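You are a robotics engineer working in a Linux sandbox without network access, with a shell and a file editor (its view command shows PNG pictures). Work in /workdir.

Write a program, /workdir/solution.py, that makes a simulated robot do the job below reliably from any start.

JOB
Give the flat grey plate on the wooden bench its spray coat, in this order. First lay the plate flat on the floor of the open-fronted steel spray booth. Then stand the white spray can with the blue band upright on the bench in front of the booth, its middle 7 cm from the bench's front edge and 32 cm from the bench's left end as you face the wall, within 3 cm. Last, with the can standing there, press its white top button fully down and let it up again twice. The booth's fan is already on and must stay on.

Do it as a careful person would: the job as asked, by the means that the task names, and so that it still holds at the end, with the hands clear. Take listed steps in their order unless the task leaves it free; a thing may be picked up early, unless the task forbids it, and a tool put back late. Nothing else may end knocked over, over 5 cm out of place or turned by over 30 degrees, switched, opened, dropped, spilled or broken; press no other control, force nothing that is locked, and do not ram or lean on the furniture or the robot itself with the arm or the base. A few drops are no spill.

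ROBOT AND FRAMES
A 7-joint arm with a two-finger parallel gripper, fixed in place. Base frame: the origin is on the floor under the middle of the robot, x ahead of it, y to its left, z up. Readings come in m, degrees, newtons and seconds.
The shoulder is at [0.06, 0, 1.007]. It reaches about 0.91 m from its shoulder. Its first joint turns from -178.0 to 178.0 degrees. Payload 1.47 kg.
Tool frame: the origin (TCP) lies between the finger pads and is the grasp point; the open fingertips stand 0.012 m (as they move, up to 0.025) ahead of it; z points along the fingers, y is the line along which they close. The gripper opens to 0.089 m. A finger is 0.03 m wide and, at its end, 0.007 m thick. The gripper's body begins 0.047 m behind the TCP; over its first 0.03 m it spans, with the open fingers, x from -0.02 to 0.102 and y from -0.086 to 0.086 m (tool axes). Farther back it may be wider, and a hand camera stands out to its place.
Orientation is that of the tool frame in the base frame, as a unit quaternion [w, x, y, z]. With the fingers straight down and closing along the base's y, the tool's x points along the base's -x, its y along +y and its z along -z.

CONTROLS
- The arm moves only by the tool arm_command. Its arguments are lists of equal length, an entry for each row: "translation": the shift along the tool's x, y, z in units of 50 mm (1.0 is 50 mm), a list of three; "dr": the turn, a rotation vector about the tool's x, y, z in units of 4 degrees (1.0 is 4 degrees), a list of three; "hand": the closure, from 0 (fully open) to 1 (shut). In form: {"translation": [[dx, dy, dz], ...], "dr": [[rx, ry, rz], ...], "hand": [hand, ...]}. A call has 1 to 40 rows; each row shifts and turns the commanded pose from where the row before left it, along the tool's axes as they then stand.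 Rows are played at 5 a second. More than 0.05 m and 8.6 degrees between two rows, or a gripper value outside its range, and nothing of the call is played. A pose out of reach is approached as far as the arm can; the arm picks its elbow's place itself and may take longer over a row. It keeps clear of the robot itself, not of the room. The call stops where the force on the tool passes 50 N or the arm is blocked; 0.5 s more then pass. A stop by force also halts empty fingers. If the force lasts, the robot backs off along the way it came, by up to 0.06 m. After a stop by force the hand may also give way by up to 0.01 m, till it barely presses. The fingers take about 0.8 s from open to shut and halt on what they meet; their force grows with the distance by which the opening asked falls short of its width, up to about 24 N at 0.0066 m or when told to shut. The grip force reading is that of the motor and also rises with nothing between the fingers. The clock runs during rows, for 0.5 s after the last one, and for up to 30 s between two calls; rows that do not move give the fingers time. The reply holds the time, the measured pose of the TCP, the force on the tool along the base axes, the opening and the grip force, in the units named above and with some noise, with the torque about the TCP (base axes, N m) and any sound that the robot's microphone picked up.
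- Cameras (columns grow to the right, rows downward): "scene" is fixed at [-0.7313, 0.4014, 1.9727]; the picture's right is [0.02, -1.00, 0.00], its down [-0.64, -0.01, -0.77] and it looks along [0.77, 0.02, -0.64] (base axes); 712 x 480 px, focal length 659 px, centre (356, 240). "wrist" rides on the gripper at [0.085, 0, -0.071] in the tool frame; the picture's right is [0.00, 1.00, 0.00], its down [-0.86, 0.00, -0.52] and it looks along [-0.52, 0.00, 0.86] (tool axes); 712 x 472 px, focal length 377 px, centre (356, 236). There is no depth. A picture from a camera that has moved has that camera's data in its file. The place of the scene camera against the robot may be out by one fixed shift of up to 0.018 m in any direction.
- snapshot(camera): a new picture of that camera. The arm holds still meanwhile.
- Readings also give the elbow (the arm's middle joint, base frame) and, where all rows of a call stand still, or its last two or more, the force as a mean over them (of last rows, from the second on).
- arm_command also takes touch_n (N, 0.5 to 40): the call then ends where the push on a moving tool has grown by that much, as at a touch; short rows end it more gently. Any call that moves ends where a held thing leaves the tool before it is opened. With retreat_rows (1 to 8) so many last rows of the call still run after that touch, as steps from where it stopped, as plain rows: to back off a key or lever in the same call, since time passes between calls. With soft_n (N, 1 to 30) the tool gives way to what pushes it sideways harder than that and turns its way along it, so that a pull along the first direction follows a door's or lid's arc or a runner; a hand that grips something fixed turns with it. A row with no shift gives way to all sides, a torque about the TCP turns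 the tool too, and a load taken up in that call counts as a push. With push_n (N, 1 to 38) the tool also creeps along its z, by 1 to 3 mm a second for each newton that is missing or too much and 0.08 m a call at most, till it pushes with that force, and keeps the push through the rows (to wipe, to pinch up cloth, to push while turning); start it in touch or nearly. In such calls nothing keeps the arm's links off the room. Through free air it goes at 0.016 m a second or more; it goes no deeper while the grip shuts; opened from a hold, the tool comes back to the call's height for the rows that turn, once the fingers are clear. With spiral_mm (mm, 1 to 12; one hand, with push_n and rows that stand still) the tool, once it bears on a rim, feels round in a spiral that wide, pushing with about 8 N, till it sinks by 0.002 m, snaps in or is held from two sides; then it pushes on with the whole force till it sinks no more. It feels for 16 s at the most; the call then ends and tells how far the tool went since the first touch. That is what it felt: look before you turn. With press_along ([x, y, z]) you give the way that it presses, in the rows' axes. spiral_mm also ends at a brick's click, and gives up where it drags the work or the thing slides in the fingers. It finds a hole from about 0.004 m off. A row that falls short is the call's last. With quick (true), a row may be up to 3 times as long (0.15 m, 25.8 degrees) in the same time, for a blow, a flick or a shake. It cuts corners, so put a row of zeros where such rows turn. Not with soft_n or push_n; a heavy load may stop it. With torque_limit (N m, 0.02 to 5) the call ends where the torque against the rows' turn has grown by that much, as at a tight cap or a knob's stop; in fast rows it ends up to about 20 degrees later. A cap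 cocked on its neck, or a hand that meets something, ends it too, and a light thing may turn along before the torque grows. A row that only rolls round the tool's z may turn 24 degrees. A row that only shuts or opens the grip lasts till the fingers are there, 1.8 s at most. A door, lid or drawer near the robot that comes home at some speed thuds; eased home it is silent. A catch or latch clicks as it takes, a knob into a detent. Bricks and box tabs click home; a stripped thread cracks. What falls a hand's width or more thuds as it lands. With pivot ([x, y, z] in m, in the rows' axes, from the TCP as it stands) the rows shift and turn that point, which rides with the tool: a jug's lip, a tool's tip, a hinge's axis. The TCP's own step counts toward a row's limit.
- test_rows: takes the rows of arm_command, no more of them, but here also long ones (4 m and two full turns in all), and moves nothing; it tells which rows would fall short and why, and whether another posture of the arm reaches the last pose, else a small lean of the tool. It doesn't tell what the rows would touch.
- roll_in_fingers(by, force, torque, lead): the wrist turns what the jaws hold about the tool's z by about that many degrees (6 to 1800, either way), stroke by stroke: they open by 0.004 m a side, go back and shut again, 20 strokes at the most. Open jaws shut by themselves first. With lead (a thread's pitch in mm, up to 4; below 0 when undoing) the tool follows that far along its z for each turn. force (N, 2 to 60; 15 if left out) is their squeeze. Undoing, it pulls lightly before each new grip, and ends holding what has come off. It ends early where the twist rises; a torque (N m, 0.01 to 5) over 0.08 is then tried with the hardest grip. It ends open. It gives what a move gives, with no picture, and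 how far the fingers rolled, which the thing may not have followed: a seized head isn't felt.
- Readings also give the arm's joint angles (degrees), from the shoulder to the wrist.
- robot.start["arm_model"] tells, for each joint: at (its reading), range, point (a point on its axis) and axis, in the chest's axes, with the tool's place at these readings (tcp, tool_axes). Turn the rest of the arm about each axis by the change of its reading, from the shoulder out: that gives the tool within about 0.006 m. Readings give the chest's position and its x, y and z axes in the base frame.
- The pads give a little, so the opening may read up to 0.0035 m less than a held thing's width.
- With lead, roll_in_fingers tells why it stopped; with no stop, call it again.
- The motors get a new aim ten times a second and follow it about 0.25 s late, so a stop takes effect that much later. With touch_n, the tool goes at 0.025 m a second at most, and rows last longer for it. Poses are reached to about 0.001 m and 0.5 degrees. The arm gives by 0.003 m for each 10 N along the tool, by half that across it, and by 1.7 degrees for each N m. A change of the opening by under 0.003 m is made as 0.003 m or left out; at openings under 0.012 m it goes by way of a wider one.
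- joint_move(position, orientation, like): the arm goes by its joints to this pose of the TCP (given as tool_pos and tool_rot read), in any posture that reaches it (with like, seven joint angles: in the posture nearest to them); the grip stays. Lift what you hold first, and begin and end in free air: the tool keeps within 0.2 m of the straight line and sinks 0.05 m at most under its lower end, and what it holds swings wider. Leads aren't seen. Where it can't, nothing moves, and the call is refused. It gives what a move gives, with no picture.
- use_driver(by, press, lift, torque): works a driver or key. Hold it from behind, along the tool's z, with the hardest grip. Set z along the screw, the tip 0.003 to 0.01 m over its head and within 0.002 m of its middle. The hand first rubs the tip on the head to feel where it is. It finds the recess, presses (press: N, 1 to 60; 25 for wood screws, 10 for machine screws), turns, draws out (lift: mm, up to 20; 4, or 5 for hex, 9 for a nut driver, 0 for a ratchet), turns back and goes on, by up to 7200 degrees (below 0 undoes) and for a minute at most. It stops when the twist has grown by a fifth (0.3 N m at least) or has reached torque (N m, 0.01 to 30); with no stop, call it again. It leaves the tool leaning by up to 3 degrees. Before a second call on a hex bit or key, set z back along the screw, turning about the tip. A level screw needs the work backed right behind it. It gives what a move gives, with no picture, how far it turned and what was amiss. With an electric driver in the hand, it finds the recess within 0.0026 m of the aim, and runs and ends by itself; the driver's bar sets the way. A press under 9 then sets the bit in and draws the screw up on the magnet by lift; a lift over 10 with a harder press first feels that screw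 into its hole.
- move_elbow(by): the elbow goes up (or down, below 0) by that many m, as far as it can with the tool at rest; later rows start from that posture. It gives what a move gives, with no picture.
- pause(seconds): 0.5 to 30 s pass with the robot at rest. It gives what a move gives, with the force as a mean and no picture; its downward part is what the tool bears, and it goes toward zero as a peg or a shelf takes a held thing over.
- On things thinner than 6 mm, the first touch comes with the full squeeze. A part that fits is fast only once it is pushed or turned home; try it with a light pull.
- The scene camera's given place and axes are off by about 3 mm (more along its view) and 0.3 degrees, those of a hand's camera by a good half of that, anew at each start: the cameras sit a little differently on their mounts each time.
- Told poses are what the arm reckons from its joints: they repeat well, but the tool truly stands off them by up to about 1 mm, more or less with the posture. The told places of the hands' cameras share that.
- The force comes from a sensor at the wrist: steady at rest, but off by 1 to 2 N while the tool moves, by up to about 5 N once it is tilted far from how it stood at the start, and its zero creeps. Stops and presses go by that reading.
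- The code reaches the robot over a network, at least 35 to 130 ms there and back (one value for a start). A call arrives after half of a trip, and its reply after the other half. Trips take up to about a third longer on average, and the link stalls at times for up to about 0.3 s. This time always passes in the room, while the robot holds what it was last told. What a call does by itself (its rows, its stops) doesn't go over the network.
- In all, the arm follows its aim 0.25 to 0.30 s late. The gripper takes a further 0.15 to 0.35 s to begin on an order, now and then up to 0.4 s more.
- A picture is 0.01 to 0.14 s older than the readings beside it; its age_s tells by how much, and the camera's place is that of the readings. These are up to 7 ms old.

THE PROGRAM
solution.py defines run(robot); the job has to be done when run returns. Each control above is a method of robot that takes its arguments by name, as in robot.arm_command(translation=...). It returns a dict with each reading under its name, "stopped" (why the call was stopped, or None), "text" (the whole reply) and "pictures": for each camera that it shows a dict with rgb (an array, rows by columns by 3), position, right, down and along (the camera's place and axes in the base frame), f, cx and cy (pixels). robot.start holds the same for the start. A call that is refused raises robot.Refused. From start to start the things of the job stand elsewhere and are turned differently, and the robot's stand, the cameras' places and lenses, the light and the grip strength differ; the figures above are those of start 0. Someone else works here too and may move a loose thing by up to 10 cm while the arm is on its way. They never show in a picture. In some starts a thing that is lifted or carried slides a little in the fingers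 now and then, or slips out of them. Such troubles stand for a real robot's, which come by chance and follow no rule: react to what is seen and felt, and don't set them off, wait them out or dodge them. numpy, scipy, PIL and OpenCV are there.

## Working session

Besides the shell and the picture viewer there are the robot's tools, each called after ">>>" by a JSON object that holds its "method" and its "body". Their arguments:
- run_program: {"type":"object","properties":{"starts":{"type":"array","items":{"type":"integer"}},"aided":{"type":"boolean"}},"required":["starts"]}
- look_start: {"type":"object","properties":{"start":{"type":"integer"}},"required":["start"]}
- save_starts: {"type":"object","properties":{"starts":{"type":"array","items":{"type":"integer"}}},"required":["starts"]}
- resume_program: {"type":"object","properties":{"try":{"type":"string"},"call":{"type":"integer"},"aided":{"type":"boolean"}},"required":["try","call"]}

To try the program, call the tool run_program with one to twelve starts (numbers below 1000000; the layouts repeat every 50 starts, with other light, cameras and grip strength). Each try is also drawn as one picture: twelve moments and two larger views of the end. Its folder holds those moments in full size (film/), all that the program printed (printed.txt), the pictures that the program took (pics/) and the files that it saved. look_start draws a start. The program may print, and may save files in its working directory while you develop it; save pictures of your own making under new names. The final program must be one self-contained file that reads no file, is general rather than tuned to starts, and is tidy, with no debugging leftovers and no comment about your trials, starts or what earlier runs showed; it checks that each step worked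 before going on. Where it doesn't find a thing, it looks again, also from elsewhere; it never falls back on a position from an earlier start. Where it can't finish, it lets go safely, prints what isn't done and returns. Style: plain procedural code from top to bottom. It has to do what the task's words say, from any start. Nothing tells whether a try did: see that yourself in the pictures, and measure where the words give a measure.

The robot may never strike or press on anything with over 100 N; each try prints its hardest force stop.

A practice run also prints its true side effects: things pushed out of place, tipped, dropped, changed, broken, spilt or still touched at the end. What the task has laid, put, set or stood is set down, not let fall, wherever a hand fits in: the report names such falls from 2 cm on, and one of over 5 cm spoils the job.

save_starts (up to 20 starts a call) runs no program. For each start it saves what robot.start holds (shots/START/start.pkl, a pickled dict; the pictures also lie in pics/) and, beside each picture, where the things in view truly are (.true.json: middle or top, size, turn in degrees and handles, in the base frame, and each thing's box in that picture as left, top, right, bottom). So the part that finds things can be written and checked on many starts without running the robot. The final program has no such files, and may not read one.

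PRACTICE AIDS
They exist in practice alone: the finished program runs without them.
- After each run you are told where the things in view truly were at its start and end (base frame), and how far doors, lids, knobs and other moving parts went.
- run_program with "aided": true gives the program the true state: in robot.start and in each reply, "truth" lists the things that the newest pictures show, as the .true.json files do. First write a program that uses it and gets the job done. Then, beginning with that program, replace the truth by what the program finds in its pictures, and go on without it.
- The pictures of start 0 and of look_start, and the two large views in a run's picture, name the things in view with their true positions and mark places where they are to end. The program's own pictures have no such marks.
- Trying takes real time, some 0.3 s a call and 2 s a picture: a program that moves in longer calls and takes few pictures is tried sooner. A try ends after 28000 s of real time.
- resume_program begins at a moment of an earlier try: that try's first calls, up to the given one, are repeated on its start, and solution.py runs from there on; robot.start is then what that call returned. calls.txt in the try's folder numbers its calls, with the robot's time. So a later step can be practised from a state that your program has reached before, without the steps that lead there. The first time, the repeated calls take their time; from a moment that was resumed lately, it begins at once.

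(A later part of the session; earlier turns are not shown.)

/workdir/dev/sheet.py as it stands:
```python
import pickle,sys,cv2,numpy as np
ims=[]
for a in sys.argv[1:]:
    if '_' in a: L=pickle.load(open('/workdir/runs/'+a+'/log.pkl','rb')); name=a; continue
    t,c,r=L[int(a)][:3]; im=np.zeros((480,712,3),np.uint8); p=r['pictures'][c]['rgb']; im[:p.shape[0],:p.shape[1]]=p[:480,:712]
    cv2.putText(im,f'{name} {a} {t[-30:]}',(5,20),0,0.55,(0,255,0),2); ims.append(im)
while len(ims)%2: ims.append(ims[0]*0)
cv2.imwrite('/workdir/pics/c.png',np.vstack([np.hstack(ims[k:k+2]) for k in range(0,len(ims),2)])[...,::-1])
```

```bash
cd /workdir/runs; grep -v "^#[0-9]* \(joint\|arm_c\|pause\)" 009_start21/printed.txt | cut -c1-230; cd ../dev; python sheet.py 009_start21 2 3 4 9 10 11
```

```text
#1 PIC 0 scene get_bearings>look btn -0.0
#2 PIC 1 wrist get_bearings>look btn -0.0
   fit_bench (0.0s) -> True
   find_can (0.1s) -> None
   plan_route (0.3s) -> (27, array([  0.295 ,   0.0021,   0.3   , 120.    ,  42.    ]))
#7 PIC 2 wrist get_bearings>survey>look | prime [0.662 0.226 0.004] yaw 4 tilt 0 | blue  [0.7   0.251 0.1  ] yaw -86 tilt 0 btn -0.0
   plan_route (0.2s) -> (17, array([ 0.6 , -0.01,  0.3 , 90.  , 42.  ]))
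#11 PIC 3 wrist get_bearings>survey>look | prime [0.662 0.226 0.004] yaw 4 tilt 0 | blue  [0.7   0.251 0.1  ] yaw -86 tilt 0 btn -0.0
   plan_route (0.2s) -> (17, array([ 0.95, -0.01,  0.3 , 90.  , 42.  ]))
#15 PIC 4 wrist get_bearings>survey>look | prime [0.662 0.226 0.004] yaw 4 tilt 0 | blue  [0.7   0.251 0.1  ] yaw -86 tilt 0 btn -0.0 | box o [1.087 0.121 0.052] yaw -20 tilt 0
   calibrate_camera (0.0s) -> True
   fit_bench (0.0s) -> True
   find_can (0.1s) -> None
   find_can (0.2s) -> None
   find_can (0.2s) -> None
   find_can (0.2s) -> None
   find_can (0.2s) -> None
#16 PIC 5 wrist get_bearings>seek>look | prime [0.663 0.225 0.004] yaw 4 tilt 0 | blue  [0.701 0.25  0.1  ] yaw -86 tilt 0 btn -0.0 | box o [1.088 0.12  0.052] yaw -20 tilt 0
   find_can (0.2s) -> None
   plan_route (0.2s) -> (10, array([ 0.75,  0.04,  0.3 , 90.  , 42.  ]))
#19 PIC 6 wrist get_bearings>seek>survey>look | prime [0.663 0.225 0.004] yaw 4 tilt 0 | blue  [0.701 0.25  0.1  ] yaw -86 tilt 0 btn -0.0 | box o [1.088 0.12  0.052] yaw -20 tilt 0
   find_can (0.3s) -> [0.7005 0.2516 0.0061]
   plan_route (0.3s) -> (7, array([ 0.6774,  0.1305,  0.2492, 79.1648, 48.    ]))
#21 PIC 7 wrist park_can>move_can>reach_can>look | prime [0.663 0.225 0.004] yaw 4 tilt 0 | blue  [0.701 0.25  0.1  ] yaw -86 tilt 0 btn -0.0
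   find_can (0.2s) -> [0.7008 0.2504 0.0077]
#23 PIC 8 wrist park_can>move_can>reach_can>look | prime [0.663 0.225 0.004] yaw 4 tilt 0 | blue  [0.701 0.25  0.1  ] yaw -86 tilt 0 btn -0.0
   find_can (0.2s) -> [0.7012 0.2501 0.0079]
   reach_can (0.7s) -> True
   grip_and_lift (0.0s) -> True
   plan_route (0.5s) -> (42, array([  0.0966,   0.0837,   0.155 , 169.1083,  47.9908]))
#60 PIC 9 wrist park_can>move_can>set_down>look | prime [0.663 0.225 0.004] yaw 4 tilt 0 | blue  [0.283 0.139 0.092] yaw -8 tilt 0 btn -0.0
#64 PIC 10 wrist park_can>move_can>seek>look | prime [0.663 0.225 0.004] yaw 4 tilt 0 | blue  [0.283 0.139 0.092] yaw -8 tilt 0 btn -0.0
   find_can (0.2s) -> [ 0.2818  0.1389 -0.0002]
   plan_route (0.3s) -> (5, array([  0.3468,   0.0946,   0.2444, 145.6975,  35.    ]))
#70 PIC 11 wrist park_can>move_can>reach_can>look | prime [0.663 0.225 0.004] yaw 4 tilt 0 | blue  [0.283 0.139 0.092] yaw -8 tilt 0 btn -0.0
   find_can (0.2s) -> [0.2819 0.1389 0.0006]
#72 PIC 12 wrist park_can>move_can>reach_can>look | prime [0.663 0.225 0.004] yaw 4 tilt 0 | blue  [0.283 0.139 0.092] yaw -8 tilt 0 btn -0.0
   find_can (0.2s) -> [ 0.2821  0.1394 -0.0016]
   reach_can (0.7s) -> True
   grip_and_lift (0.0s) -> True
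   plan_route (0.2s) -> (11, array([  0.0951,   0.084 ,   0.1563, 169.1083,  35.3897]))
#88 PIC 13 wrist park_can>move_can>set_down>look | prime [0.663 0.225 0.004] yaw 4 tilt 0 | blue  [0.091 0.085 0.109] yaw 16 tilt 1 btn -0.0
#92 PIC 14 wrist park_can>move_can>seek>look | prime [0.663 0.225 0.004] yaw 4 tilt 0 | blue  [0.09  0.085 0.092] yaw 16 tilt 0 btn -0.0
   find_can (0.2s) -> [0.0895 0.0848 0.0002]
#93 PIC 15 wrist seek>look | prime [0.663 0.225 0.004] yaw 4 tilt 0 | blue  [0.09  0.085 0.092] yaw 16 tilt 0 btn -0.0
   find_plate (0.4s) -> [ 0.1182  0.241   0.0117 89.8161]
   plan_route (0.5s) -> (0, None)
   plan_route (0.4s) -> (0, None)
   plan_route (0.5s) -> (0, None)
   plan_route (0.5s) -> (0, None)
   plan_route (0.5s) -> (0, None)
Stopped because the hand found no free way. Not done: lay the plate in the booth; stand the can on its spot; press the button twice.
FRAME error at can spot [ 0.4464 -1.2012]
```

```bash
cd /workdir/runs; grep -v "^#[0-9]* \(joint\|arm_c\|pause\)" 009_start7/printed.txt | cut -c1-250
```

```text
#1 PIC 0 scene get_bearings>look btn -0.0
#2 PIC 1 wrist get_bearings>look btn -0.0
   fit_bench (0.0s) -> True
   find_can (0.2s) -> [0.9646 0.1366 0.004 ]
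   plan_route (0.2s) -> (44, array([  0.295 ,   0.0021,   0.3   , 120.    ,  42.    ]))
#10 PIC 2 wrist get_bearings>survey>look | prime [1.002 0.118 0.004] yaw -66 tilt 0 | blue  [0.965 0.145 0.1  ] yaw 24 tilt 0 btn -0.0
   plan_route (0.2s) -> (17, array([ 0.6 , -0.01,  0.3 , 90.  , 42.  ]))
#14 PIC 3 wrist get_bearings>survey>look | prime [1.002 0.118 0.004] yaw -66 tilt 0 | blue  [0.965 0.145 0.1  ] yaw 24 tilt 0 btn -0.0
   plan_route (0.2s) -> (16, array([ 0.95, -0.01,  0.3 , 90.  , 42.  ]))
#18 PIC 4 wrist get_bearings>survey>look | prime [1.002 0.118 0.004] yaw -66 tilt 0 | blue  [0.965 0.145 0.1  ] yaw 24 tilt 0 btn -0.0 | box o [1.127 0.129 0.052] yaw -19 tilt 0
   calibrate_camera (0.0s) -> True
   fit_bench (0.0s) -> True
   find_can (0.2s) -> [0.9599 0.1284 0.004 ]
   find_can (0.2s) -> [0.9619 0.1414 0.004 ]
   find_can (0.2s) -> None
   find_can (0.2s) -> None
   find_can (0.2s) -> [0.9595 0.1363 0.0083]
   plan_route (0.3s) -> (6, array([ 0.9372,  0.0608,  0.2527, 73.5614, 35.    ]))
#20 PIC 5 wrist park_can>move_can>reach_can>look | prime [0.997 0.109 0.004] yaw -67 tilt 0 | blue  [0.961 0.137 0.1  ] yaw 23 tilt 0 btn -0.0 | box o [1.122 0.119 0.052] yaw -20 tilt 0
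   find_can (0.2s) -> [0.9597 0.1361 0.0081]
#22 PIC 6 wrist park_can>move_can>reach_can>look | prime [0.997 0.109 0.004] yaw -67 tilt 0 | blue  [0.961 0.137 0.1  ] yaw 23 tilt 0 btn -0.0 | box o [1.122 0.119 0.052] yaw -20 tilt 0
   find_can (0.1s) -> [0.9599 0.1362 0.0074]
   reach_can (0.6s) -> True
   grip_and_lift (0.0s) -> True
   plan_route (0.7s) -> (50, array([  0.0951,   0.084 ,   0.1564, 168.7046,  34.9979]))
#29 PIC 7 wrist park_can>move_can>set_down>look | prime [0.997 0.108 0.004] yaw -67 tilt 0 | blue  [0.941 0.136 0.1  ] yaw 26 tilt 0 btn -0.0 | box o [1.122 0.119 0.052] yaw -20 tilt 0
#33 PIC 8 wrist park_can>move_can>seek>look | prime [0.997 0.108 0.004] yaw -67 tilt 0 | blue  [0.941 0.136 0.1  ] yaw 26 tilt 0 btn -0.0 | box o [1.122 0.119 0.052] yaw -20 tilt 0
   find_can (0.2s) -> [0.9397 0.1351 0.0085]
   plan_route (0.3s) -> (1, array([ 0.9191,  0.0592,  0.2529, 74.7798, 35.    ]))
#35 PIC 9 wrist park_can>move_can>reach_can>look | prime [0.997 0.108 0.004] yaw -67 tilt 0 | blue  [0.941 0.136 0.1  ] yaw 26 tilt 0 btn -0.0 | box o [1.122 0.119 0.052] yaw -20 tilt 0
   find_can (0.2s) -> [0.9396 0.1348 0.0085]
#37 PIC 10 wrist park_can>move_can>reach_can>look | prime [0.997 0.108 0.004] yaw -67 tilt 0 | blue  [0.941 0.136 0.1  ] yaw 26 tilt 0 btn -0.0 | box o [1.122 0.119 0.052] yaw -20 tilt 0
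   find_can (0.2s) -> [0.94   0.1352 0.007 ]
   reach_can (0.7s) -> True
   grip_and_lift (0.0s) -> True
   plan_route (0.7s) -> (45, array([  0.0929,   0.0807,   0.1564, 123.7046,  35.0139]))
#63 PIC 11 wrist park_can>move_can>set_down>look | prime [0.997 0.108 0.004] yaw -67 tilt 0 | blue  [0.603 0.111 0.094] yaw 75 tilt 3 btn -0.0
#67 PIC 12 wrist park_can>move_can>seek>look | prime [0.997 0.108 0.004] yaw -67 tilt 0 | blue  [0.606 0.112 0.092] yaw 76 tilt 0 btn -0.0
   find_can (0.2s) -> [0.6049 0.1108 0.0023]
   plan_route (0.3s) -> (9, array([  0.6816,   0.0933,   0.2466, 167.1443,  35.    ]))
#70 PIC 13 wrist park_can>move_can>reach_can>look | prime [0.997 0.108 0.004] yaw -67 tilt 0 | blue  [0.606 0.112 0.092] yaw 76 tilt 0 btn -0.0
   find_can (0.2s) -> [0.6053 0.1109 0.0016]
#72 PIC 14 wrist park_can>move_can>reach_can>look | prime [0.997 0.108 0.004] yaw -67 tilt 0 | blue  [0.606 0.112 0.092] yaw 76 tilt 0 btn -0.0
   find_can (0.2s) -> [ 0.6049  0.1109 -0.0004]
   reach_can (0.7s) -> True
   grip_and_lift (0.0s) -> True
   plan_route (1.3s) -> (27, array([  0.095 ,   0.084 ,   0.1564, 168.7046,  34.6674]))
#104 PIC 15 wrist park_can>move_can>set_down>look | prime [0.997 0.108 0.004] yaw -67 tilt 0 | blue  [0.091 0.084 0.108] yaw 77 tilt 1 btn -0.0
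#108 PIC 16 wrist park_can>move_can>seek>look | prime [0.997 0.108 0.004] yaw -67 tilt 0 | blue  [0.091 0.085 0.092] yaw 77 tilt 0 btn -0.0
   find_can (0.2s) -> [0.0912 0.0846 0.0006]
#109 PIC 17 wrist seek>look | prime [0.997 0.108 0.004] yaw -67 tilt 0 | blue  [0.091 0.085 0.092] yaw 77 tilt 0 btn -0.0
   find_plate (0.3s) -> None
   plan_route (0.2s) -> (44, array([ 0.9595,  0.0463,  0.3   , 90.    , 42.    ]))
#117 PIC 18 wrist seek>survey>look | prime [0.997 0.108 0.004] yaw -67 tilt 0 | blue  [0.091 0.085 0.092] yaw 77 tilt 0 btn -0.0 | box o [1.122 0.119 0.052] yaw -20 tilt 0
   find_plate (0.6s) -> [  0.9961   0.1078  -0.0008 113.527 ]
   plan_route (0.3s) -> (24, array([  0.9961,   0.1078,   0.142 , -66.473 ,   0.    ]))
#122 PIC 19 wrist lay_plate>reach_plate>look | prime [0.997 0.108 0.004] yaw -67 tilt 0 | blue  [0.091 0.085 0.092] yaw 77 tilt 0 btn -0.0 | box o [1.122 0.119 0.052] yaw -20 tilt 0
   find_plate (0.3s) -> [  0.9958   0.1072  -0.     113.7704]
#124 PIC 20 wrist lay_plate>reach_plate>look | prime [0.997 0.108 0.004] yaw -67 tilt 0 | blue  [0.091 0.085 0.092] yaw 77 tilt 0 btn -0.0 | box o [1.122 0.119 0.052] yaw -20 tilt 0
   find_plate (0.2s) -> [  0.9961   0.1075   0.0007 113.4556]
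   reach_plate (1.4s) -> (0, 0)
   grip_and_lift (0.0s) -> True
   plan_route (0.6s) -> (48, array([  0.33  ,   0.355 ,   0.029 , -14.0193,   0.    ]))
#173 PIC 21 wrist lay_plate>set_down>look | prime [0.367 0.254 0.008] yaw -14 tilt 0 | blue  [0.091 0.085 0.092] yaw 77 tilt 0 btn -0.0
#176 PIC 22 wrist lay_plate>seek>look | prime [0.367 0.254 0.008] yaw -14 tilt 0 | blue  [0.091 0.085 0.092] yaw 77 tilt 0 btn -0.0
   find_plate (0.3s) -> [  0.3634   0.2534   0.0017 166.5093]
   plan_route (0.3s) -> (1, array([  0.3634,   0.2534,   0.051 , -13.4907,   0.    ]))
#178 PIC 23 wrist lay_plate>reach_plate>look | prime [0.367 0.254 0.008] yaw -14 tilt 0 | blue  [0.091 0.085 0.092] yaw 77 tilt 0 btn -0.0
   find_plate (0.3s) -> None
#180 PIC 24 wrist lay_plate>reach_plate>seek>look | prime [0.367 0.254 0.008] yaw -14 tilt 0 | blue  [0.091 0.085 0.092] yaw 77 tilt 0 btn -0.0
   find_plate (0.3s) -> [  0.3674   0.2525   0.0027 166.5286]
   reach_plate (1.4s) -> None
   plan_route (0.3s) -> (1, array([  0.3674,   0.2525,   0.051 , -13.4714,   0.    ]))
#182 PIC 25 wrist lay_plate>reach_plate>look | prime [0.367 0.254 0.008] yaw -14 tilt 0 | blue  [0.091 0.085 0.092] yaw 77 tilt 0 btn -0.0
   find_plate (0.3s) -> [  0.3635   0.2533   0.0021 166.5374]
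#184 PIC 26 wrist lay_plate>reach_plate>look | prime [0.367 0.254 0.008] yaw -14 tilt 0 | blue  [0.091 0.085 0.092] yaw 77 tilt 0 btn -0.0
   find_plate (0.3s) -> None
#186 PIC 27 wrist lay_plate>reach_plate>seek>look | prime [0.367 0.254 0.008] yaw -14 tilt 0 | blue  [0.091 0.085 0.092] yaw 77 tilt 0 btn -0.0
   find_plate (0.3s) -> [  0.3634   0.2533   0.0022 166.526 ]
   reach_plate (1.7s) -> None
   plan_route (0.3s) -> (1, array([  0.3634,   0.2533,   0.051 , -13.474 ,   0.    ]))
#188 PIC 28 wrist lay_plate>reach_plate>look | prime [0.367 0.254 0.008] yaw -14 tilt 0 | blue  [0.091 0.085 0.092] yaw 77 tilt 0 btn -0.0
   find_plate (0.3s) -> [  0.3674   0.2525   0.0027 166.5294]
#190 PIC 29 wrist lay_plate>reach_plate>look | prime [0.367 0.254 0.008] yaw -14 tilt 0 | blue  [0.091 0.085 0.092] yaw 77 tilt 0 btn -0.0
   find_plate (0.3s) -> None
#192 PIC 30 wrist lay_plate>reach_plate>seek>look | prime [0.367 0.254 0.008] yaw -14 tilt 0 | blue  [0.091 0.085 0.092] yaw 77 tilt 0 btn -0.0
   find_plate (0.3s) -> [  0.3637   0.2535   0.0022 166.5149]
   reach_plate (1.6s) -> None
   plan_route (0.3s) -> (1, array([  0.3637,   0.2535,   0.051 , -13.4851,   0.    ]))
#194 PIC 31 wrist lay_plate>reach_plate>look | prime [0.367 0.254 0.008] yaw -14 tilt 0 | blue  [0.091 0.085 0.092] yaw 77 tilt 0 btn -0.0
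   find_plate (0.3s) -> None
#196 PIC 32 wrist lay_plate>reach_plate>seek>look | prime [0.367 0.254 0.008] yaw -14 tilt 0 | blue  [0.091 0.085 0.092] yaw 77 tilt 0 btn -0.0
   find_plate (0.3s) -> [  0.3641   0.2533   0.0021 166.5975]
   reach_plate (1.4s) -> None
   plan_route (0.3s) -> (1, array([  0.3641,   0.2533,   0.051 , -13.4025,   0.    ]))
#198 PIC 33 wrist lay_plate>reach_plate>look | prime [0.367 0.254 0.008] yaw -14 tilt 0 | blue  [0.091 0.085 0.092] yaw 77 tilt 0 btn -0.0
   find_plate (0.3s) -> None
#200 PIC 34 wrist lay_plate>reach_plate>seek>look | prime [0.367 0.254 0.008] yaw -14 tilt 0 | blue  [0.091 0.085 0.092] yaw 77 tilt 0 btn -0.0
   find_plate (0.3s) -> [  0.3673   0.2526   0.0028 166.5325]
   reach_plate (1.4s) -> None
   plan_route (0.3s) -> (1, array([  0.3673,   0.2526,   0.051 , -13.4675,   0.    ]))
#202 PIC 35 wrist lay_plate>reach_plate>look | prime [0.367 0.254 0.008] yaw -14 tilt 0 | blue  [0.091 0.085 0.092] yaw 77 tilt 0 btn -0.0
   find_plate (0.3s) -> [  0.3635   0.2534   0.0022 166.5341]
#204 PIC 36 wrist lay_plate>reach_plate>look | prime [0.367 0.254 0.008] yaw -14 tilt 0 | blue  [0.091 0.085 0.092] yaw 77 tilt 0 btn -0.0
   find_plate (0.3s) -> None
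#206 PIC 37 wrist lay_plate>reach_plate>seek>look | prime [0.367 0.254 0.008] yaw -14 tilt 0 | blue  [0.091 0.085 0.092] yaw 77 tilt 0 btn -0.0
   find_plate (0.2s) -> [  0.3635   0.2535   0.002  166.6308]
   reach_plate (1.7s) -> None
   plan_route (0.3s) -> (1, array([  0.3635,   0.2535,   0.051 , -13.3692,   0.    ]))
#208 PIC 38 wrist lay_plate>reach_plate>look | prime [0.367 0.254 0.008] yaw -14 tilt 0 | blue  [0.091 0.085 0.092] yaw 77 tilt 0 btn -0.0
   find_plate (0.3s) -> [  0.3641   0.2535   0.002  166.5751]
#210 PIC 39 wrist lay_plate>reach_plate>look | prime [0.367 0.254 0.008] yaw -14 tilt 0 | blue  [0.091 0.085 0.092] yaw 77 tilt 0 btn -0.0
   find_plate (0.3s) -> None
#212 PIC 40 wrist lay_plate>reach_plate>seek>look | prime [0.367 0.254 0.008] yaw -14 tilt 0 | blue  [0.091 0.085 0.092] yaw 77 tilt 0 btn -0.0
   find_plate (0.3s) -> [  0.3675   0.2526   0.0026 166.546 ]
   reach_plate (1.7s) -> None
   plan_route (0.3s) -> (1, array([  0.3675,   0.2526,   0.051 , -13.454 ,   0.    ]))
#214 PIC 41 wrist lay_plate>reach_plate>look | prime [0.367 0.254 0.008] yaw -14 tilt 0 | blue  [0.091 0.085 0.092] yaw 77 tilt 0 btn -0.0
   find_plate (0.4s) -> [  0.3636   0.2534   0.0018 166.6053]
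#216 PIC 42 wrist lay_plate>reach_plate>look | prime [0.367 0.254 0.008] yaw -14 tilt 0 | blue  [0.091 0.085 0.092] yaw 77 tilt 0 btn -0.0
   find_plate (0.3s) -> [  0.3673   0.2528   0.0034 166.5363]
   reach_plate (1.4s) -> (0, 0)
   grip_and_lift (0.0s) -> True
   plan_route (0.3s) -> (6, array([  0.33  ,   0.355 ,   0.029 , -14.0193,   0.    ]))
#228 PIC 43 wrist lay_plate>set_down>look | prime [0.332 0.354 0.017] yaw -14 tilt 0 | blue  [0.091 0.085 0.092] yaw 77 tilt 0 btn -0.0
#232 PIC 44 wrist lay_plate>seek>look | prime [0.331 0.355 0.008] yaw -14 tilt 0 | blue  [0.091 0.085 0.092] yaw 77 tilt 0 btn -0.0
   find_plate (0.3s) -> [  0.3273   0.3545   0.0021 165.9658]
   plan_route (0.3s) -> (35, array([  0.1684,   0.0691,   0.2449, 168.6562,  35.    ]))
#239 PIC 45 wrist move_can>reach_can>look | prime [0.331 0.355 0.008] yaw -14 tilt 0 | blue  [0.091 0.085 0.092] yaw 77 tilt 0 btn -0.0
   find_can (0.2s) -> [0.0915 0.0844 0.0009]
#241 PIC 46 wrist move_can>reach_can>look | prime [0.331 0.355 0.008] yaw -14 tilt 0 | blue  [0.091 0.085 0.092] yaw 77 tilt 0 btn -0.0
   find_can (0.2s) -> [ 0.0912  0.0847 -0.0005]
   reach_can (0.7s) -> True
   grip_and_lift (0.0s) -> True
   plan_route (0.3s) -> (11, array([  0.3249,   0.0685,   0.1564, 163.4896,  34.8396]))
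#257 PIC 47 wrist move_can>set_down>look | prime [0.331 0.355 0.008] yaw -14 tilt 0 | blue  [0.321 0.07  0.109] yaw 73 tilt 0 btn -0.0
#261 PIC 48 wrist move_can>seek>look | prime [0.331 0.355 0.008] yaw -14 tilt 0 | blue  [0.32  0.07  0.092] yaw 73 tilt 0 btn -0.0
   find_can (0.2s) -> [0.3199 0.0691 0.001 ]
   plan_route (0.2s) -> (7, array([  0.3199,   0.0691,   0.269 , 163.5668,   0.    ]))
#266 PIC 49 wrist spray>hover_over_button>seek>look | prime [0.331 0.355 0.008] yaw -14 tilt 0 | blue  [0.32  0.07  0.092] yaw 73 tilt 0 btn -0.0
   find_can (0.2s) -> [0.3197 0.0696 0.0002]
   push_button (0.0s) -> True
   push_button (0.0s) -> True
   plan_route (0.2s) -> (12, array([  0.3433,  -0.0169,   0.3   , 105.    ,  42.    ]))
#303 PIC 50 wrist survey>look | prime [0.331 0.355 0.008] yaw -14 tilt 0 | blue  [0.32  0.07  0.092] yaw 73 tilt 0 btn -0.0
#304 PIC 51 wrist seek>look | prime [0.331 0.355 0.008] yaw -14 tilt 0 | blue  [0.32  0.07  0.092] yaw 73 tilt 0 btn -0.0
   find_can (0.2s) -> [ 0.3198  0.0699 -0.0002]
   plan_route (0.2s) -> (13, array([ 0.6 , -0.01,  0.3 , 90.  , 42.  ]))
#307 PIC 52 wrist survey>look | prime [0.331 0.355 0.008] yaw -14 tilt 0 | blue  [0.32  0.07  0.092] yaw 73 tilt 0 btn -0.0
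Done: the plate lies in the booth, the can stands on its spot, and its button was pressed twice.
FRAME error at can spot [1.9888 0.5955]
```

View /workdir/pics/c.png

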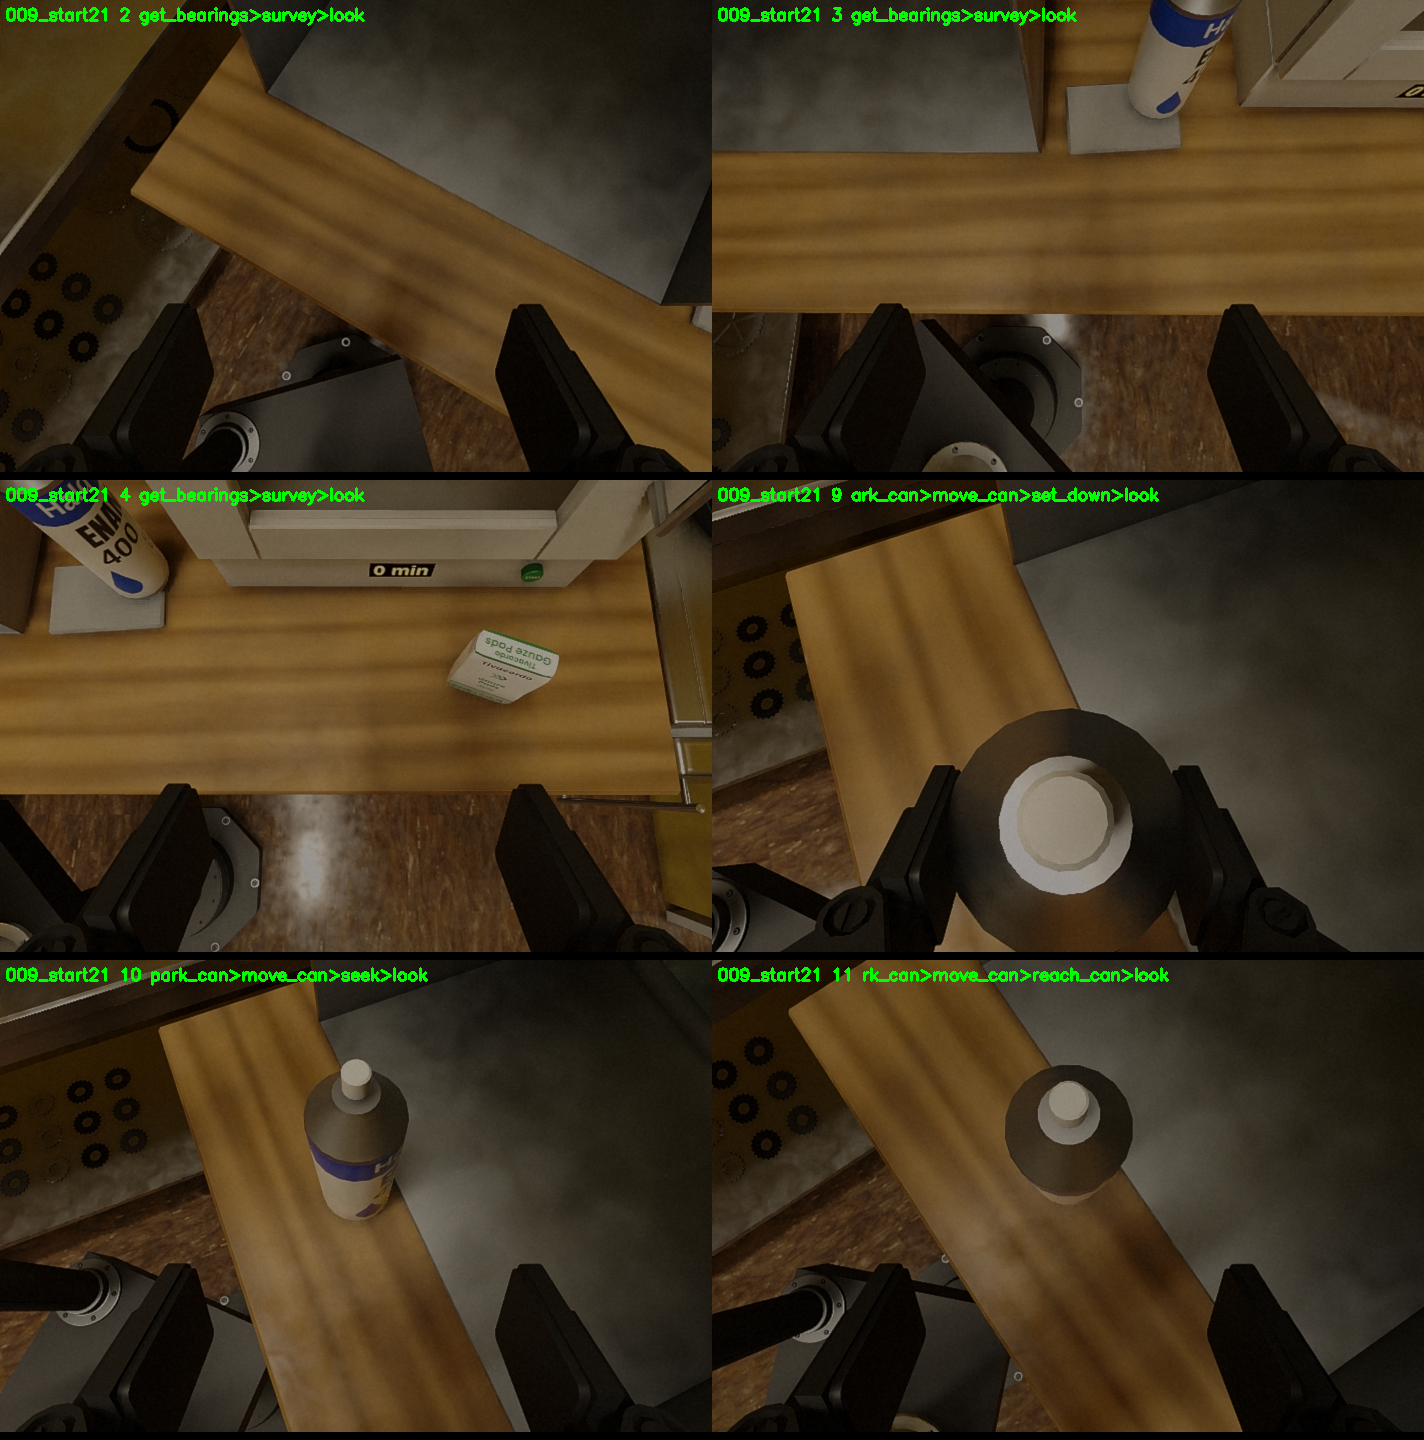

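```bash
cd /workdir/runs; sed -n '/^#23 /,/^#33 /p;/^#55 /,/^#66 /p;/^#160 /,/^#176 /p' 009_start7/printed.txt | cut -c1-230; echo;  sed -n '/^#48 /,/^#63 /p' 009_start21/printed.txt | cut -c1-230
```

```text
#23 arm_c move_can>reach_can>slide_to>play t29.1 [ 0.9584  0.1317  0.1461 73.1825 35.1305] J[-23   6  18 108  27  38 -52] F[-0.5, -1.1, -0.4] M[0.12, -0.09, 0.07] g0.0887/0.0 c0.035   
   reach_can (0.6s) -> True
#24 arm_c park_can>move_can>grip_and_lift>set_hand t31.4 [ 0.9587  0.1314  0.1476 73.1825 35.1305] J[-23   6  18 108  27  39 -52] F[-0.2, -1.4, 2.0] M[0.18, -0.09, 0.06] g0.0648/21.7 c0.036   
#25 arm_c park_can>move_can>grip_and_lift>play t33.1 [ 0.9599  0.1305  0.1585 73.1576 34.9979] J[-23   5  17 107  26  40 -51] F[0.1, -2.2, 0.9] M[0.14, -0.21, 0.07] g0.0644/15.4 c0.036   
   grip_and_lift (0.0s) -> True
   plan_route (0.7s) -> (50, array([  0.0951,   0.084 ,   0.1564, 168.7046,  34.9979]))
#26 pause park_can>move_can>carry>resting_force t34.8 [ 0.9595  0.1304  0.1585 73.2635 34.9893] J[-23   5  17 107  27  40 -51] F[0.1, -2.3, 2.0] M[0.14, -0.2, 0.08] g0.0644/21.6 c0.036   
#27 joint park_can>move_can>carry>hop t35.8 [ 0.9387  0.1296  0.1588 73.2635 34.9893] J[-23   2  18 111  27  39 -50] F[0.4, -1.8, -0.1] M[0.04, -0.22, 0.08] g0.0644/22.1 c0.036   
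#28 pause park_can>move_can>carry>resting_force t36.9 [ 0.9389  0.1297  0.1588 73.1661 34.8919] J[-23   2  18 110  27  39 -50] F[0.2, -1.5, -0.4] M[0.09, -0.18, 0.1] g0.0644/21.9 c0.037   
#29 PIC 7 wrist park_can>move_can>set_down>look | prime [0.997 0.108 0.004] yaw -67 tilt 0 | blue  [0.941 0.136 0.1  ] yaw 26 tilt 0 btn -0.0 | box o [1.122 0.119 0.052] yaw -20 tilt 0
#30 arm_c park_can>move_can>set_down>set_down>play t38.3 [ 0.9391  0.1298  0.1588 73.191  35.0245] J[-23   2  18 110  28  40 -50] F[-0.1, -1.6, -0.2] M[0.18, -0.19, 0.1] g0.0644/22.4 c0.036 STOP stopped in row 3: the force on the 
#31 arm_c park_can>move_can>set_down>set_down>set_hand t40.6 [ 0.939   0.1297  0.1587 73.191  35.0245] J[-23   2  18 110  28  40 -50] F[-0.4, -1.3, -0.6] M[0.16, -0.1, 0.08] g0.0887/0.1 c0.036   
#32 arm_c park_can>move_can>play t43.3 [ 0.9177  0.0594  0.2632 73.191  35.0245] J[-26 -10  12 107  29  58 -51] F[-0.4, -1.3, -0.5] M[0.15, -0.08, 0.08] g0.0887/0.0 c0.108   
#33 PIC 8 wrist park_can>move_can>seek>look | prime [0.997 0.108 0.004] yaw -67 tilt 0 | blue  [0.941 0.136 0.1  ] yaw 26 tilt 0 btn -0.0 | box o [1.122 0.119 0.052] yaw -20 tilt 0
#55 joint park_can>move_can>carry>hop t68.9 [  0.6984   0.1171   0.1554 106.8091  34.9426] J[ 32 -24 -19 135  24  46 -62] F[0.1, -1.3, -4.0] M[0.12, 0.01, 0.08] g0.0644/22.1 c0.086   
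#56 joint park_can>move_can>carry>hop t69.8 [  0.6837   0.1164   0.1565 110.6007  34.7359] J[ 36 -26 -22 135  22  48 -63] F[0.3, -1.0, -3.7] M[0.07, 0.04, 0.07] g0.0644/21.8 c0.085   
#57 joint park_can>move_can>carry>hop t70.8 [  0.6673   0.115    0.1557 114.1687  34.7527] J[ 40 -27 -24 136  21  49 -64] F[0.3, -1.2, -4.1] M[0.12, 0.03, 0.08] g0.0644/21.8 c0.070   
#58 joint park_can>move_can>carry>hop t71.7 [  0.6519   0.1149   0.1559 118.0593  34.8105] J[ 43 -28 -25 136  20  50 -65] F[0.3, -1.1, -4.0] M[0.08, 0.03, 0.07] g0.0644/22.2 c0.054   
#59 joint park_can>move_can>carry>hop t72.7 [  0.6371   0.1137   0.1562 121.621   35.0402] J[ 48 -29 -28 136  19  51 -66] F[0.5, -0.8, -3.8] M[0.04, 0.05, 0.08] g0.0644/21.8 c0.043   
#60 joint park_can>move_can>carry>hop t73.6 [  0.6195   0.1104   0.1558 121.7066  35.0189] J[ 52 -33 -29 139  15  49 -61] F[0.4, -1.0, -3.8] M[0.07, 0.04, 0.07] g0.0644/22.3 c0.033   
#61 joint park_can>move_can>carry>hop t74.6 [  0.6023   0.1067   0.1578 122.1457  35.1212] J[ 56 -36 -30 141  11  48 -56] F[1.4, -1.8, 1.5] M[0.04, -0.06, 0.05] g0.0653/16.0 c0.028   
#62 pause park_can>move_can>carry>resting_force t75.7 [  0.6023   0.1065   0.1579 122.1457  35.1212] J[ 56 -36 -30 141  11  48 -56] F[1.5, -0.9, 2.3] M[0.09, -0.03, 0.05] g0.0653/22.2 c0.028   
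#63 PIC 11 wrist park_can>move_can>set_down>look | prime [0.997 0.108 0.004] yaw -67 tilt 0 | blue  [0.603 0.111 0.094] yaw 75 tilt 3 btn -0.0
#64 arm_c park_can>move_can>set_down>set_down>play t77.1 [  0.6019   0.1066   0.1572 122.1557  35.0487] J[ 56 -36 -30 141  11  48 -55] F[0.8, -1.3, -1.4] M[0.07, -0.02, 0.05] g0.0644/21.9 c0.028 STOP stopped in row 3: the force on
#65 arm_c park_can>move_can>set_down>set_down>set_hand t79.6 [  0.6018   0.1067   0.1573 122.0407  35.0984] J[ 56 -36 -30 141  11  48 -56] F[0.3, -0.8, -0.2] M[0.07, 0.02, 0.05] g0.0887/0.1 c0.028   
#66 arm_c park_can>move_can>play t82.2 [  0.6407   0.044    0.2629 122.1774  34.9633] J[ 50 -44 -29 127   7  70 -53] F[-0.1, -0.7, -0.2] M[0.05, -0.02, 0.03] g0.0887/0.0 c0.101   
#160 joint lay_plate>carry>hop t194.2 [  0.4729   0.0688   0.0303 -28.9673   0.    ] J[ 96 -25 -41 141 -19  59 141] F[-0.2, -0.4, -0.9] M[0.06, -0.04, 0.01] g0.0848/19.4 c0.060   
#161 joint lay_plate>carry>hop t195.1 [  0.4634   0.0796   0.0294 -26.7682   0.0671] J[ 98 -22 -42 139 -17  58 139] F[-0.2, -0.5, -0.5] M[0.07, -0.04, 0.01] g0.0848/19.5 c0.062   
#162 joint lay_plate>carry>hop t196.1 [  0.4535   0.0908   0.0298 -23.9719  -0.0297] J[ 97 -18 -41 137 -14  57 134] F[-0.2, -0.1, -0.8] M[0.02, -0.04, 0.02] g0.0848/19.5 c0.063   
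#163 joint lay_plate>carry>hop t197.0 [  0.4439   0.1019   0.0293 -21.907   -0.0956] J[ 99 -15 -42 135 -12  57 131] F[-0.1, -0.2, -0.7] M[0.03, -0.02, 0.01] g0.0848/19.4 c0.061   
#164 joint lay_plate>carry>hop t198.0 [  0.4339   0.1131   0.0289 -19.0775  -0.1336] J[100 -12 -42 133  -9  56 128] F[-0.2, 0.2, -0.7] M[-0.03, -0.04, 0.01] g0.0848/19.6 c0.061   
#165 joint lay_plate>carry>hop t199.0 [  0.4242   0.1241   0.0289 -16.5619  -0.0399] J[108 -10 -49 130  -8  56 125] F[-0.1, -0.3, -0.7] M[0.04, -0.01, 0.0] g0.0848/19.4 c0.061   
#166 joint lay_plate>carry>hop t200.0 [  0.4146   0.1356   0.0296 -14.1443  -0.1429] J[108  -6 -49 128  -5  56 121] F[-0.1, 0.0, -0.8] M[0.0, -0.03, 0.01] g0.0848/19.5 c0.061   
#167 joint lay_plate>carry>hop t201.0 [  0.4072   0.1548   0.0286 -14.3006  -0.1427] J[108   0 -50 123   0  56 117] F[-0.2, -0.1, -0.7] M[0.02, -0.03, 0.01] g0.0848/20.0 c0.061   
#168 joint lay_plate>carry>hop t202.0 [  0.4001   0.1756   0.0291 -14.3006  -0.1427] J[107   5 -49 119   5  57 114] F[-0.2, -0.3, -0.6] M[0.04, -0.04, 0.01] g0.0848/20.1 c0.058   
#169 joint lay_plate>carry>hop t202.9 [  0.3921   0.1953   0.0296 -14.3006  -0.1427] J[100  10 -43 114   8  58 112] F[-0.2, -0.5, -0.6] M[0.07, -0.05, 0.01] g0.0848/19.1 c0.060   
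#170 joint lay_plate>carry>hop t203.9 [  0.3836   0.2151   0.0289 -14.3006  -0.1427] J[ 98  15 -42 109  11  60 110] F[-0.1, 0.1, -0.9] M[-0.02, -0.02, 0.01] g0.0848/19.3 c0.058   
#171 joint lay_plate>carry>hop t204.9 [  0.3759   0.2356   0.0293 -14.1443  -0.1429] J[ 95  19 -40 103  14  62 109] F[-0.1, -0.1, -0.5] M[0.03, -0.02, 0.01] g0.0848/19.1 c0.058   
#172 joint lay_plate>carry>hop t206.2 [  0.3687   0.2565   0.0322 -14.3008  -0.0997] J[ 93  24 -39  97  16  64 108] F[-0.1, -0.1, 0.6] M[0.01, -0.03, 0.01] g0.0757/0.0 c0.053 STOP the held thing left the tool; the commanded pose i
#173 PIC 21 wrist lay_plate>set_down>look | prime [0.367 0.254 0.008] yaw -14 tilt 0 | blue  [0.091 0.085 0.092] yaw 77 tilt 0 btn -0.0
#174 arm_c lay_plate>set_down>set_down>set_hand t208.4 [  0.3686   0.2563   0.0317 -14.1443  -0.1429] J[ 93  24 -39  97  16  64 108] F[-0.2, 0.1, 0.3] M[-0.01, -0.03, 0.01] g0.0884/0.1 c0.053   
#175 arm_c lay_plate>play t210.5 [  0.3693   0.2562   0.0667 -14.3008  -0.0997] J[ 92  22 -39  93  15  69 109] F[-0.3, 0.0, 0.2] M[-0.01, -0.04, 0.01] g0.0884/0.1 c0.021   
#176 PIC 22 wrist lay_plate>seek>look | prime [0.367 0.254 0.008] yaw -14 tilt 0 | blue  [0.091 0.085 0.092] yaw 77 tilt 0 btn -0.0

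#48 joint park_can>move_can>carry>hop t51.3 [  0.4641   0.0991   0.1549 149.3411  47.8566] J[  25  -36   -8  146   45   72 -100] F[2.2, 0.3, -5.1] M[0.14, 0.22, 0.25] g0.0635/26.7 c0.035   
#49 joint park_can>move_can>carry>hop t52.1 [  0.4478   0.1031   0.1543 151.3191  47.9343] J[ 29 -36  -8 146  45  71 -99] F[1.9, -0.5, -5.0] M[0.2, 0.19, 0.19] g0.0635/26.8 c0.043   
#50 joint park_can>move_can>carry>hop t53.0 [  0.4307   0.1073   0.1548 153.4552  47.9103] J[ 32 -36  -8 146  45  69 -99] F[1.8, -0.2, -5.0] M[0.17, 0.2, 0.19] g0.0635/26.8 c0.055   
#51 joint park_can>move_can>carry>hop t53.8 [  0.4143   0.1107   0.1551 155.3604  47.8697] J[ 36 -35  -9 145  45  68 -98] F[1.6, 0.0, -5.0] M[0.15, 0.18, 0.17] g0.0635/26.4 c0.069   
#52 joint park_can>move_can>carry>hop t54.7 [  0.3976   0.1145   0.1547 157.4764  47.8247] J[ 40 -34  -9 145  45  67 -97] F[1.7, -0.1, -4.9] M[0.16, 0.2, 0.18] g0.0635/26.4 c0.075   
#53 joint park_can>move_can>carry>hop t55.7 [  0.3782   0.1208   0.1551 156.9089  47.8278] J[ 44 -34  -8 145  46  63 -95] F[1.7, 0.3, -4.9] M[0.12, 0.2, 0.2] g0.0635/26.9 c0.081   
#54 joint park_can>move_can>carry>hop t56.5 [  0.3594   0.1262   0.1553 156.2829  47.8694] J[ 47 -34  -7 146  47  59 -92] F[1.5, -0.1, -5.2] M[0.19, 0.18, 0.16] g0.0635/26.8 c0.083   
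#55 joint park_can>move_can>carry>hop t57.4 [  0.3412   0.1323   0.1553 155.8822  48.1363] J[ 51 -34  -7 146  48  56 -90] F[1.7, 0.1, -5.2] M[0.2, 0.19, 0.16] g0.0635/26.7 c0.084   
#56 joint park_can>move_can>carry>hop t58.2 [  0.3224   0.1378   0.1547 155.4399  48.1064] J[ 55 -33  -7 146  49  52 -88] F[1.5, -0.1, -4.9] M[0.16, 0.16, 0.16] g0.0635/26.7 c0.077   
#57 joint park_can>move_can>carry>hop t59.0 [  0.3039   0.144    0.1547 154.9118  48.0494] J[ 59 -31  -7 145  50  48 -85] F[1.7, -0.2, -4.9] M[0.18, 0.19, 0.18] g0.0635/27.0 c0.067   
#58 joint park_can>move_can>carry>hop t59.9 [  0.2898   0.1363   0.1565 157.3185  47.9826] J[ 55 -31  -1 145  52  51 -87] F[1.5, 0.1, -1.9] M[0.22, 0.2, 0.17] g0.0641/0.1 c0.064   
#59 pause park_can>move_can>carry>resting_force t61.0 [  0.2896   0.1358   0.1567 157.2956  48.2511] J[ 55 -32  -1 145  53  51 -87] F[3.3, 1.3, 1.0] M[0.3, 0.12, 0.15] g0.0635/26.7 c0.065   
#60 PIC 9 wrist park_can>move_can>set_down>look | prime [0.663 0.225 0.004] yaw 4 tilt 0 | blue  [0.283 0.139 0.092] yaw -8 tilt 0 btn -0.0
#61 arm_c park_can>move_can>set_down>set_down>play t62.1 [  0.2897   0.136    0.1567 157.2215  48.0797] J[ 55 -32  -1 145  52  51 -87] F[2.0, 0.4, -2.5] M[0.27, 0.14, 0.15] g0.0635/27.4 c0.064 STOP stopped in row 3: the force on t
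#62 arm_c park_can>move_can>set_down>set_down>set_hand t64.3 [  0.2887   0.1362   0.1567 157.306   48.1278] J[ 55 -31  -1 145  53  51 -87] F[1.4, 0.0, -1.8] M[0.23, 0.2, 0.16] g0.0887/0.1 c0.064   
#63 arm_c park_can>move_can>play t68.0 [  0.3965   0.0907   0.2616 157.306   48.1278] J[ 47 -41 -14 133  38  77 -82] F[1.7, 0.1, -1.5] M[0.2, 0.22, 0.19] g0.0887/0.0 c0.028   
```

```bash
cd /workdir/dev; python sheet.py 009_start7 22 23 26 18 009_start21 15 009_start7 19
```

```text
(no output)
```

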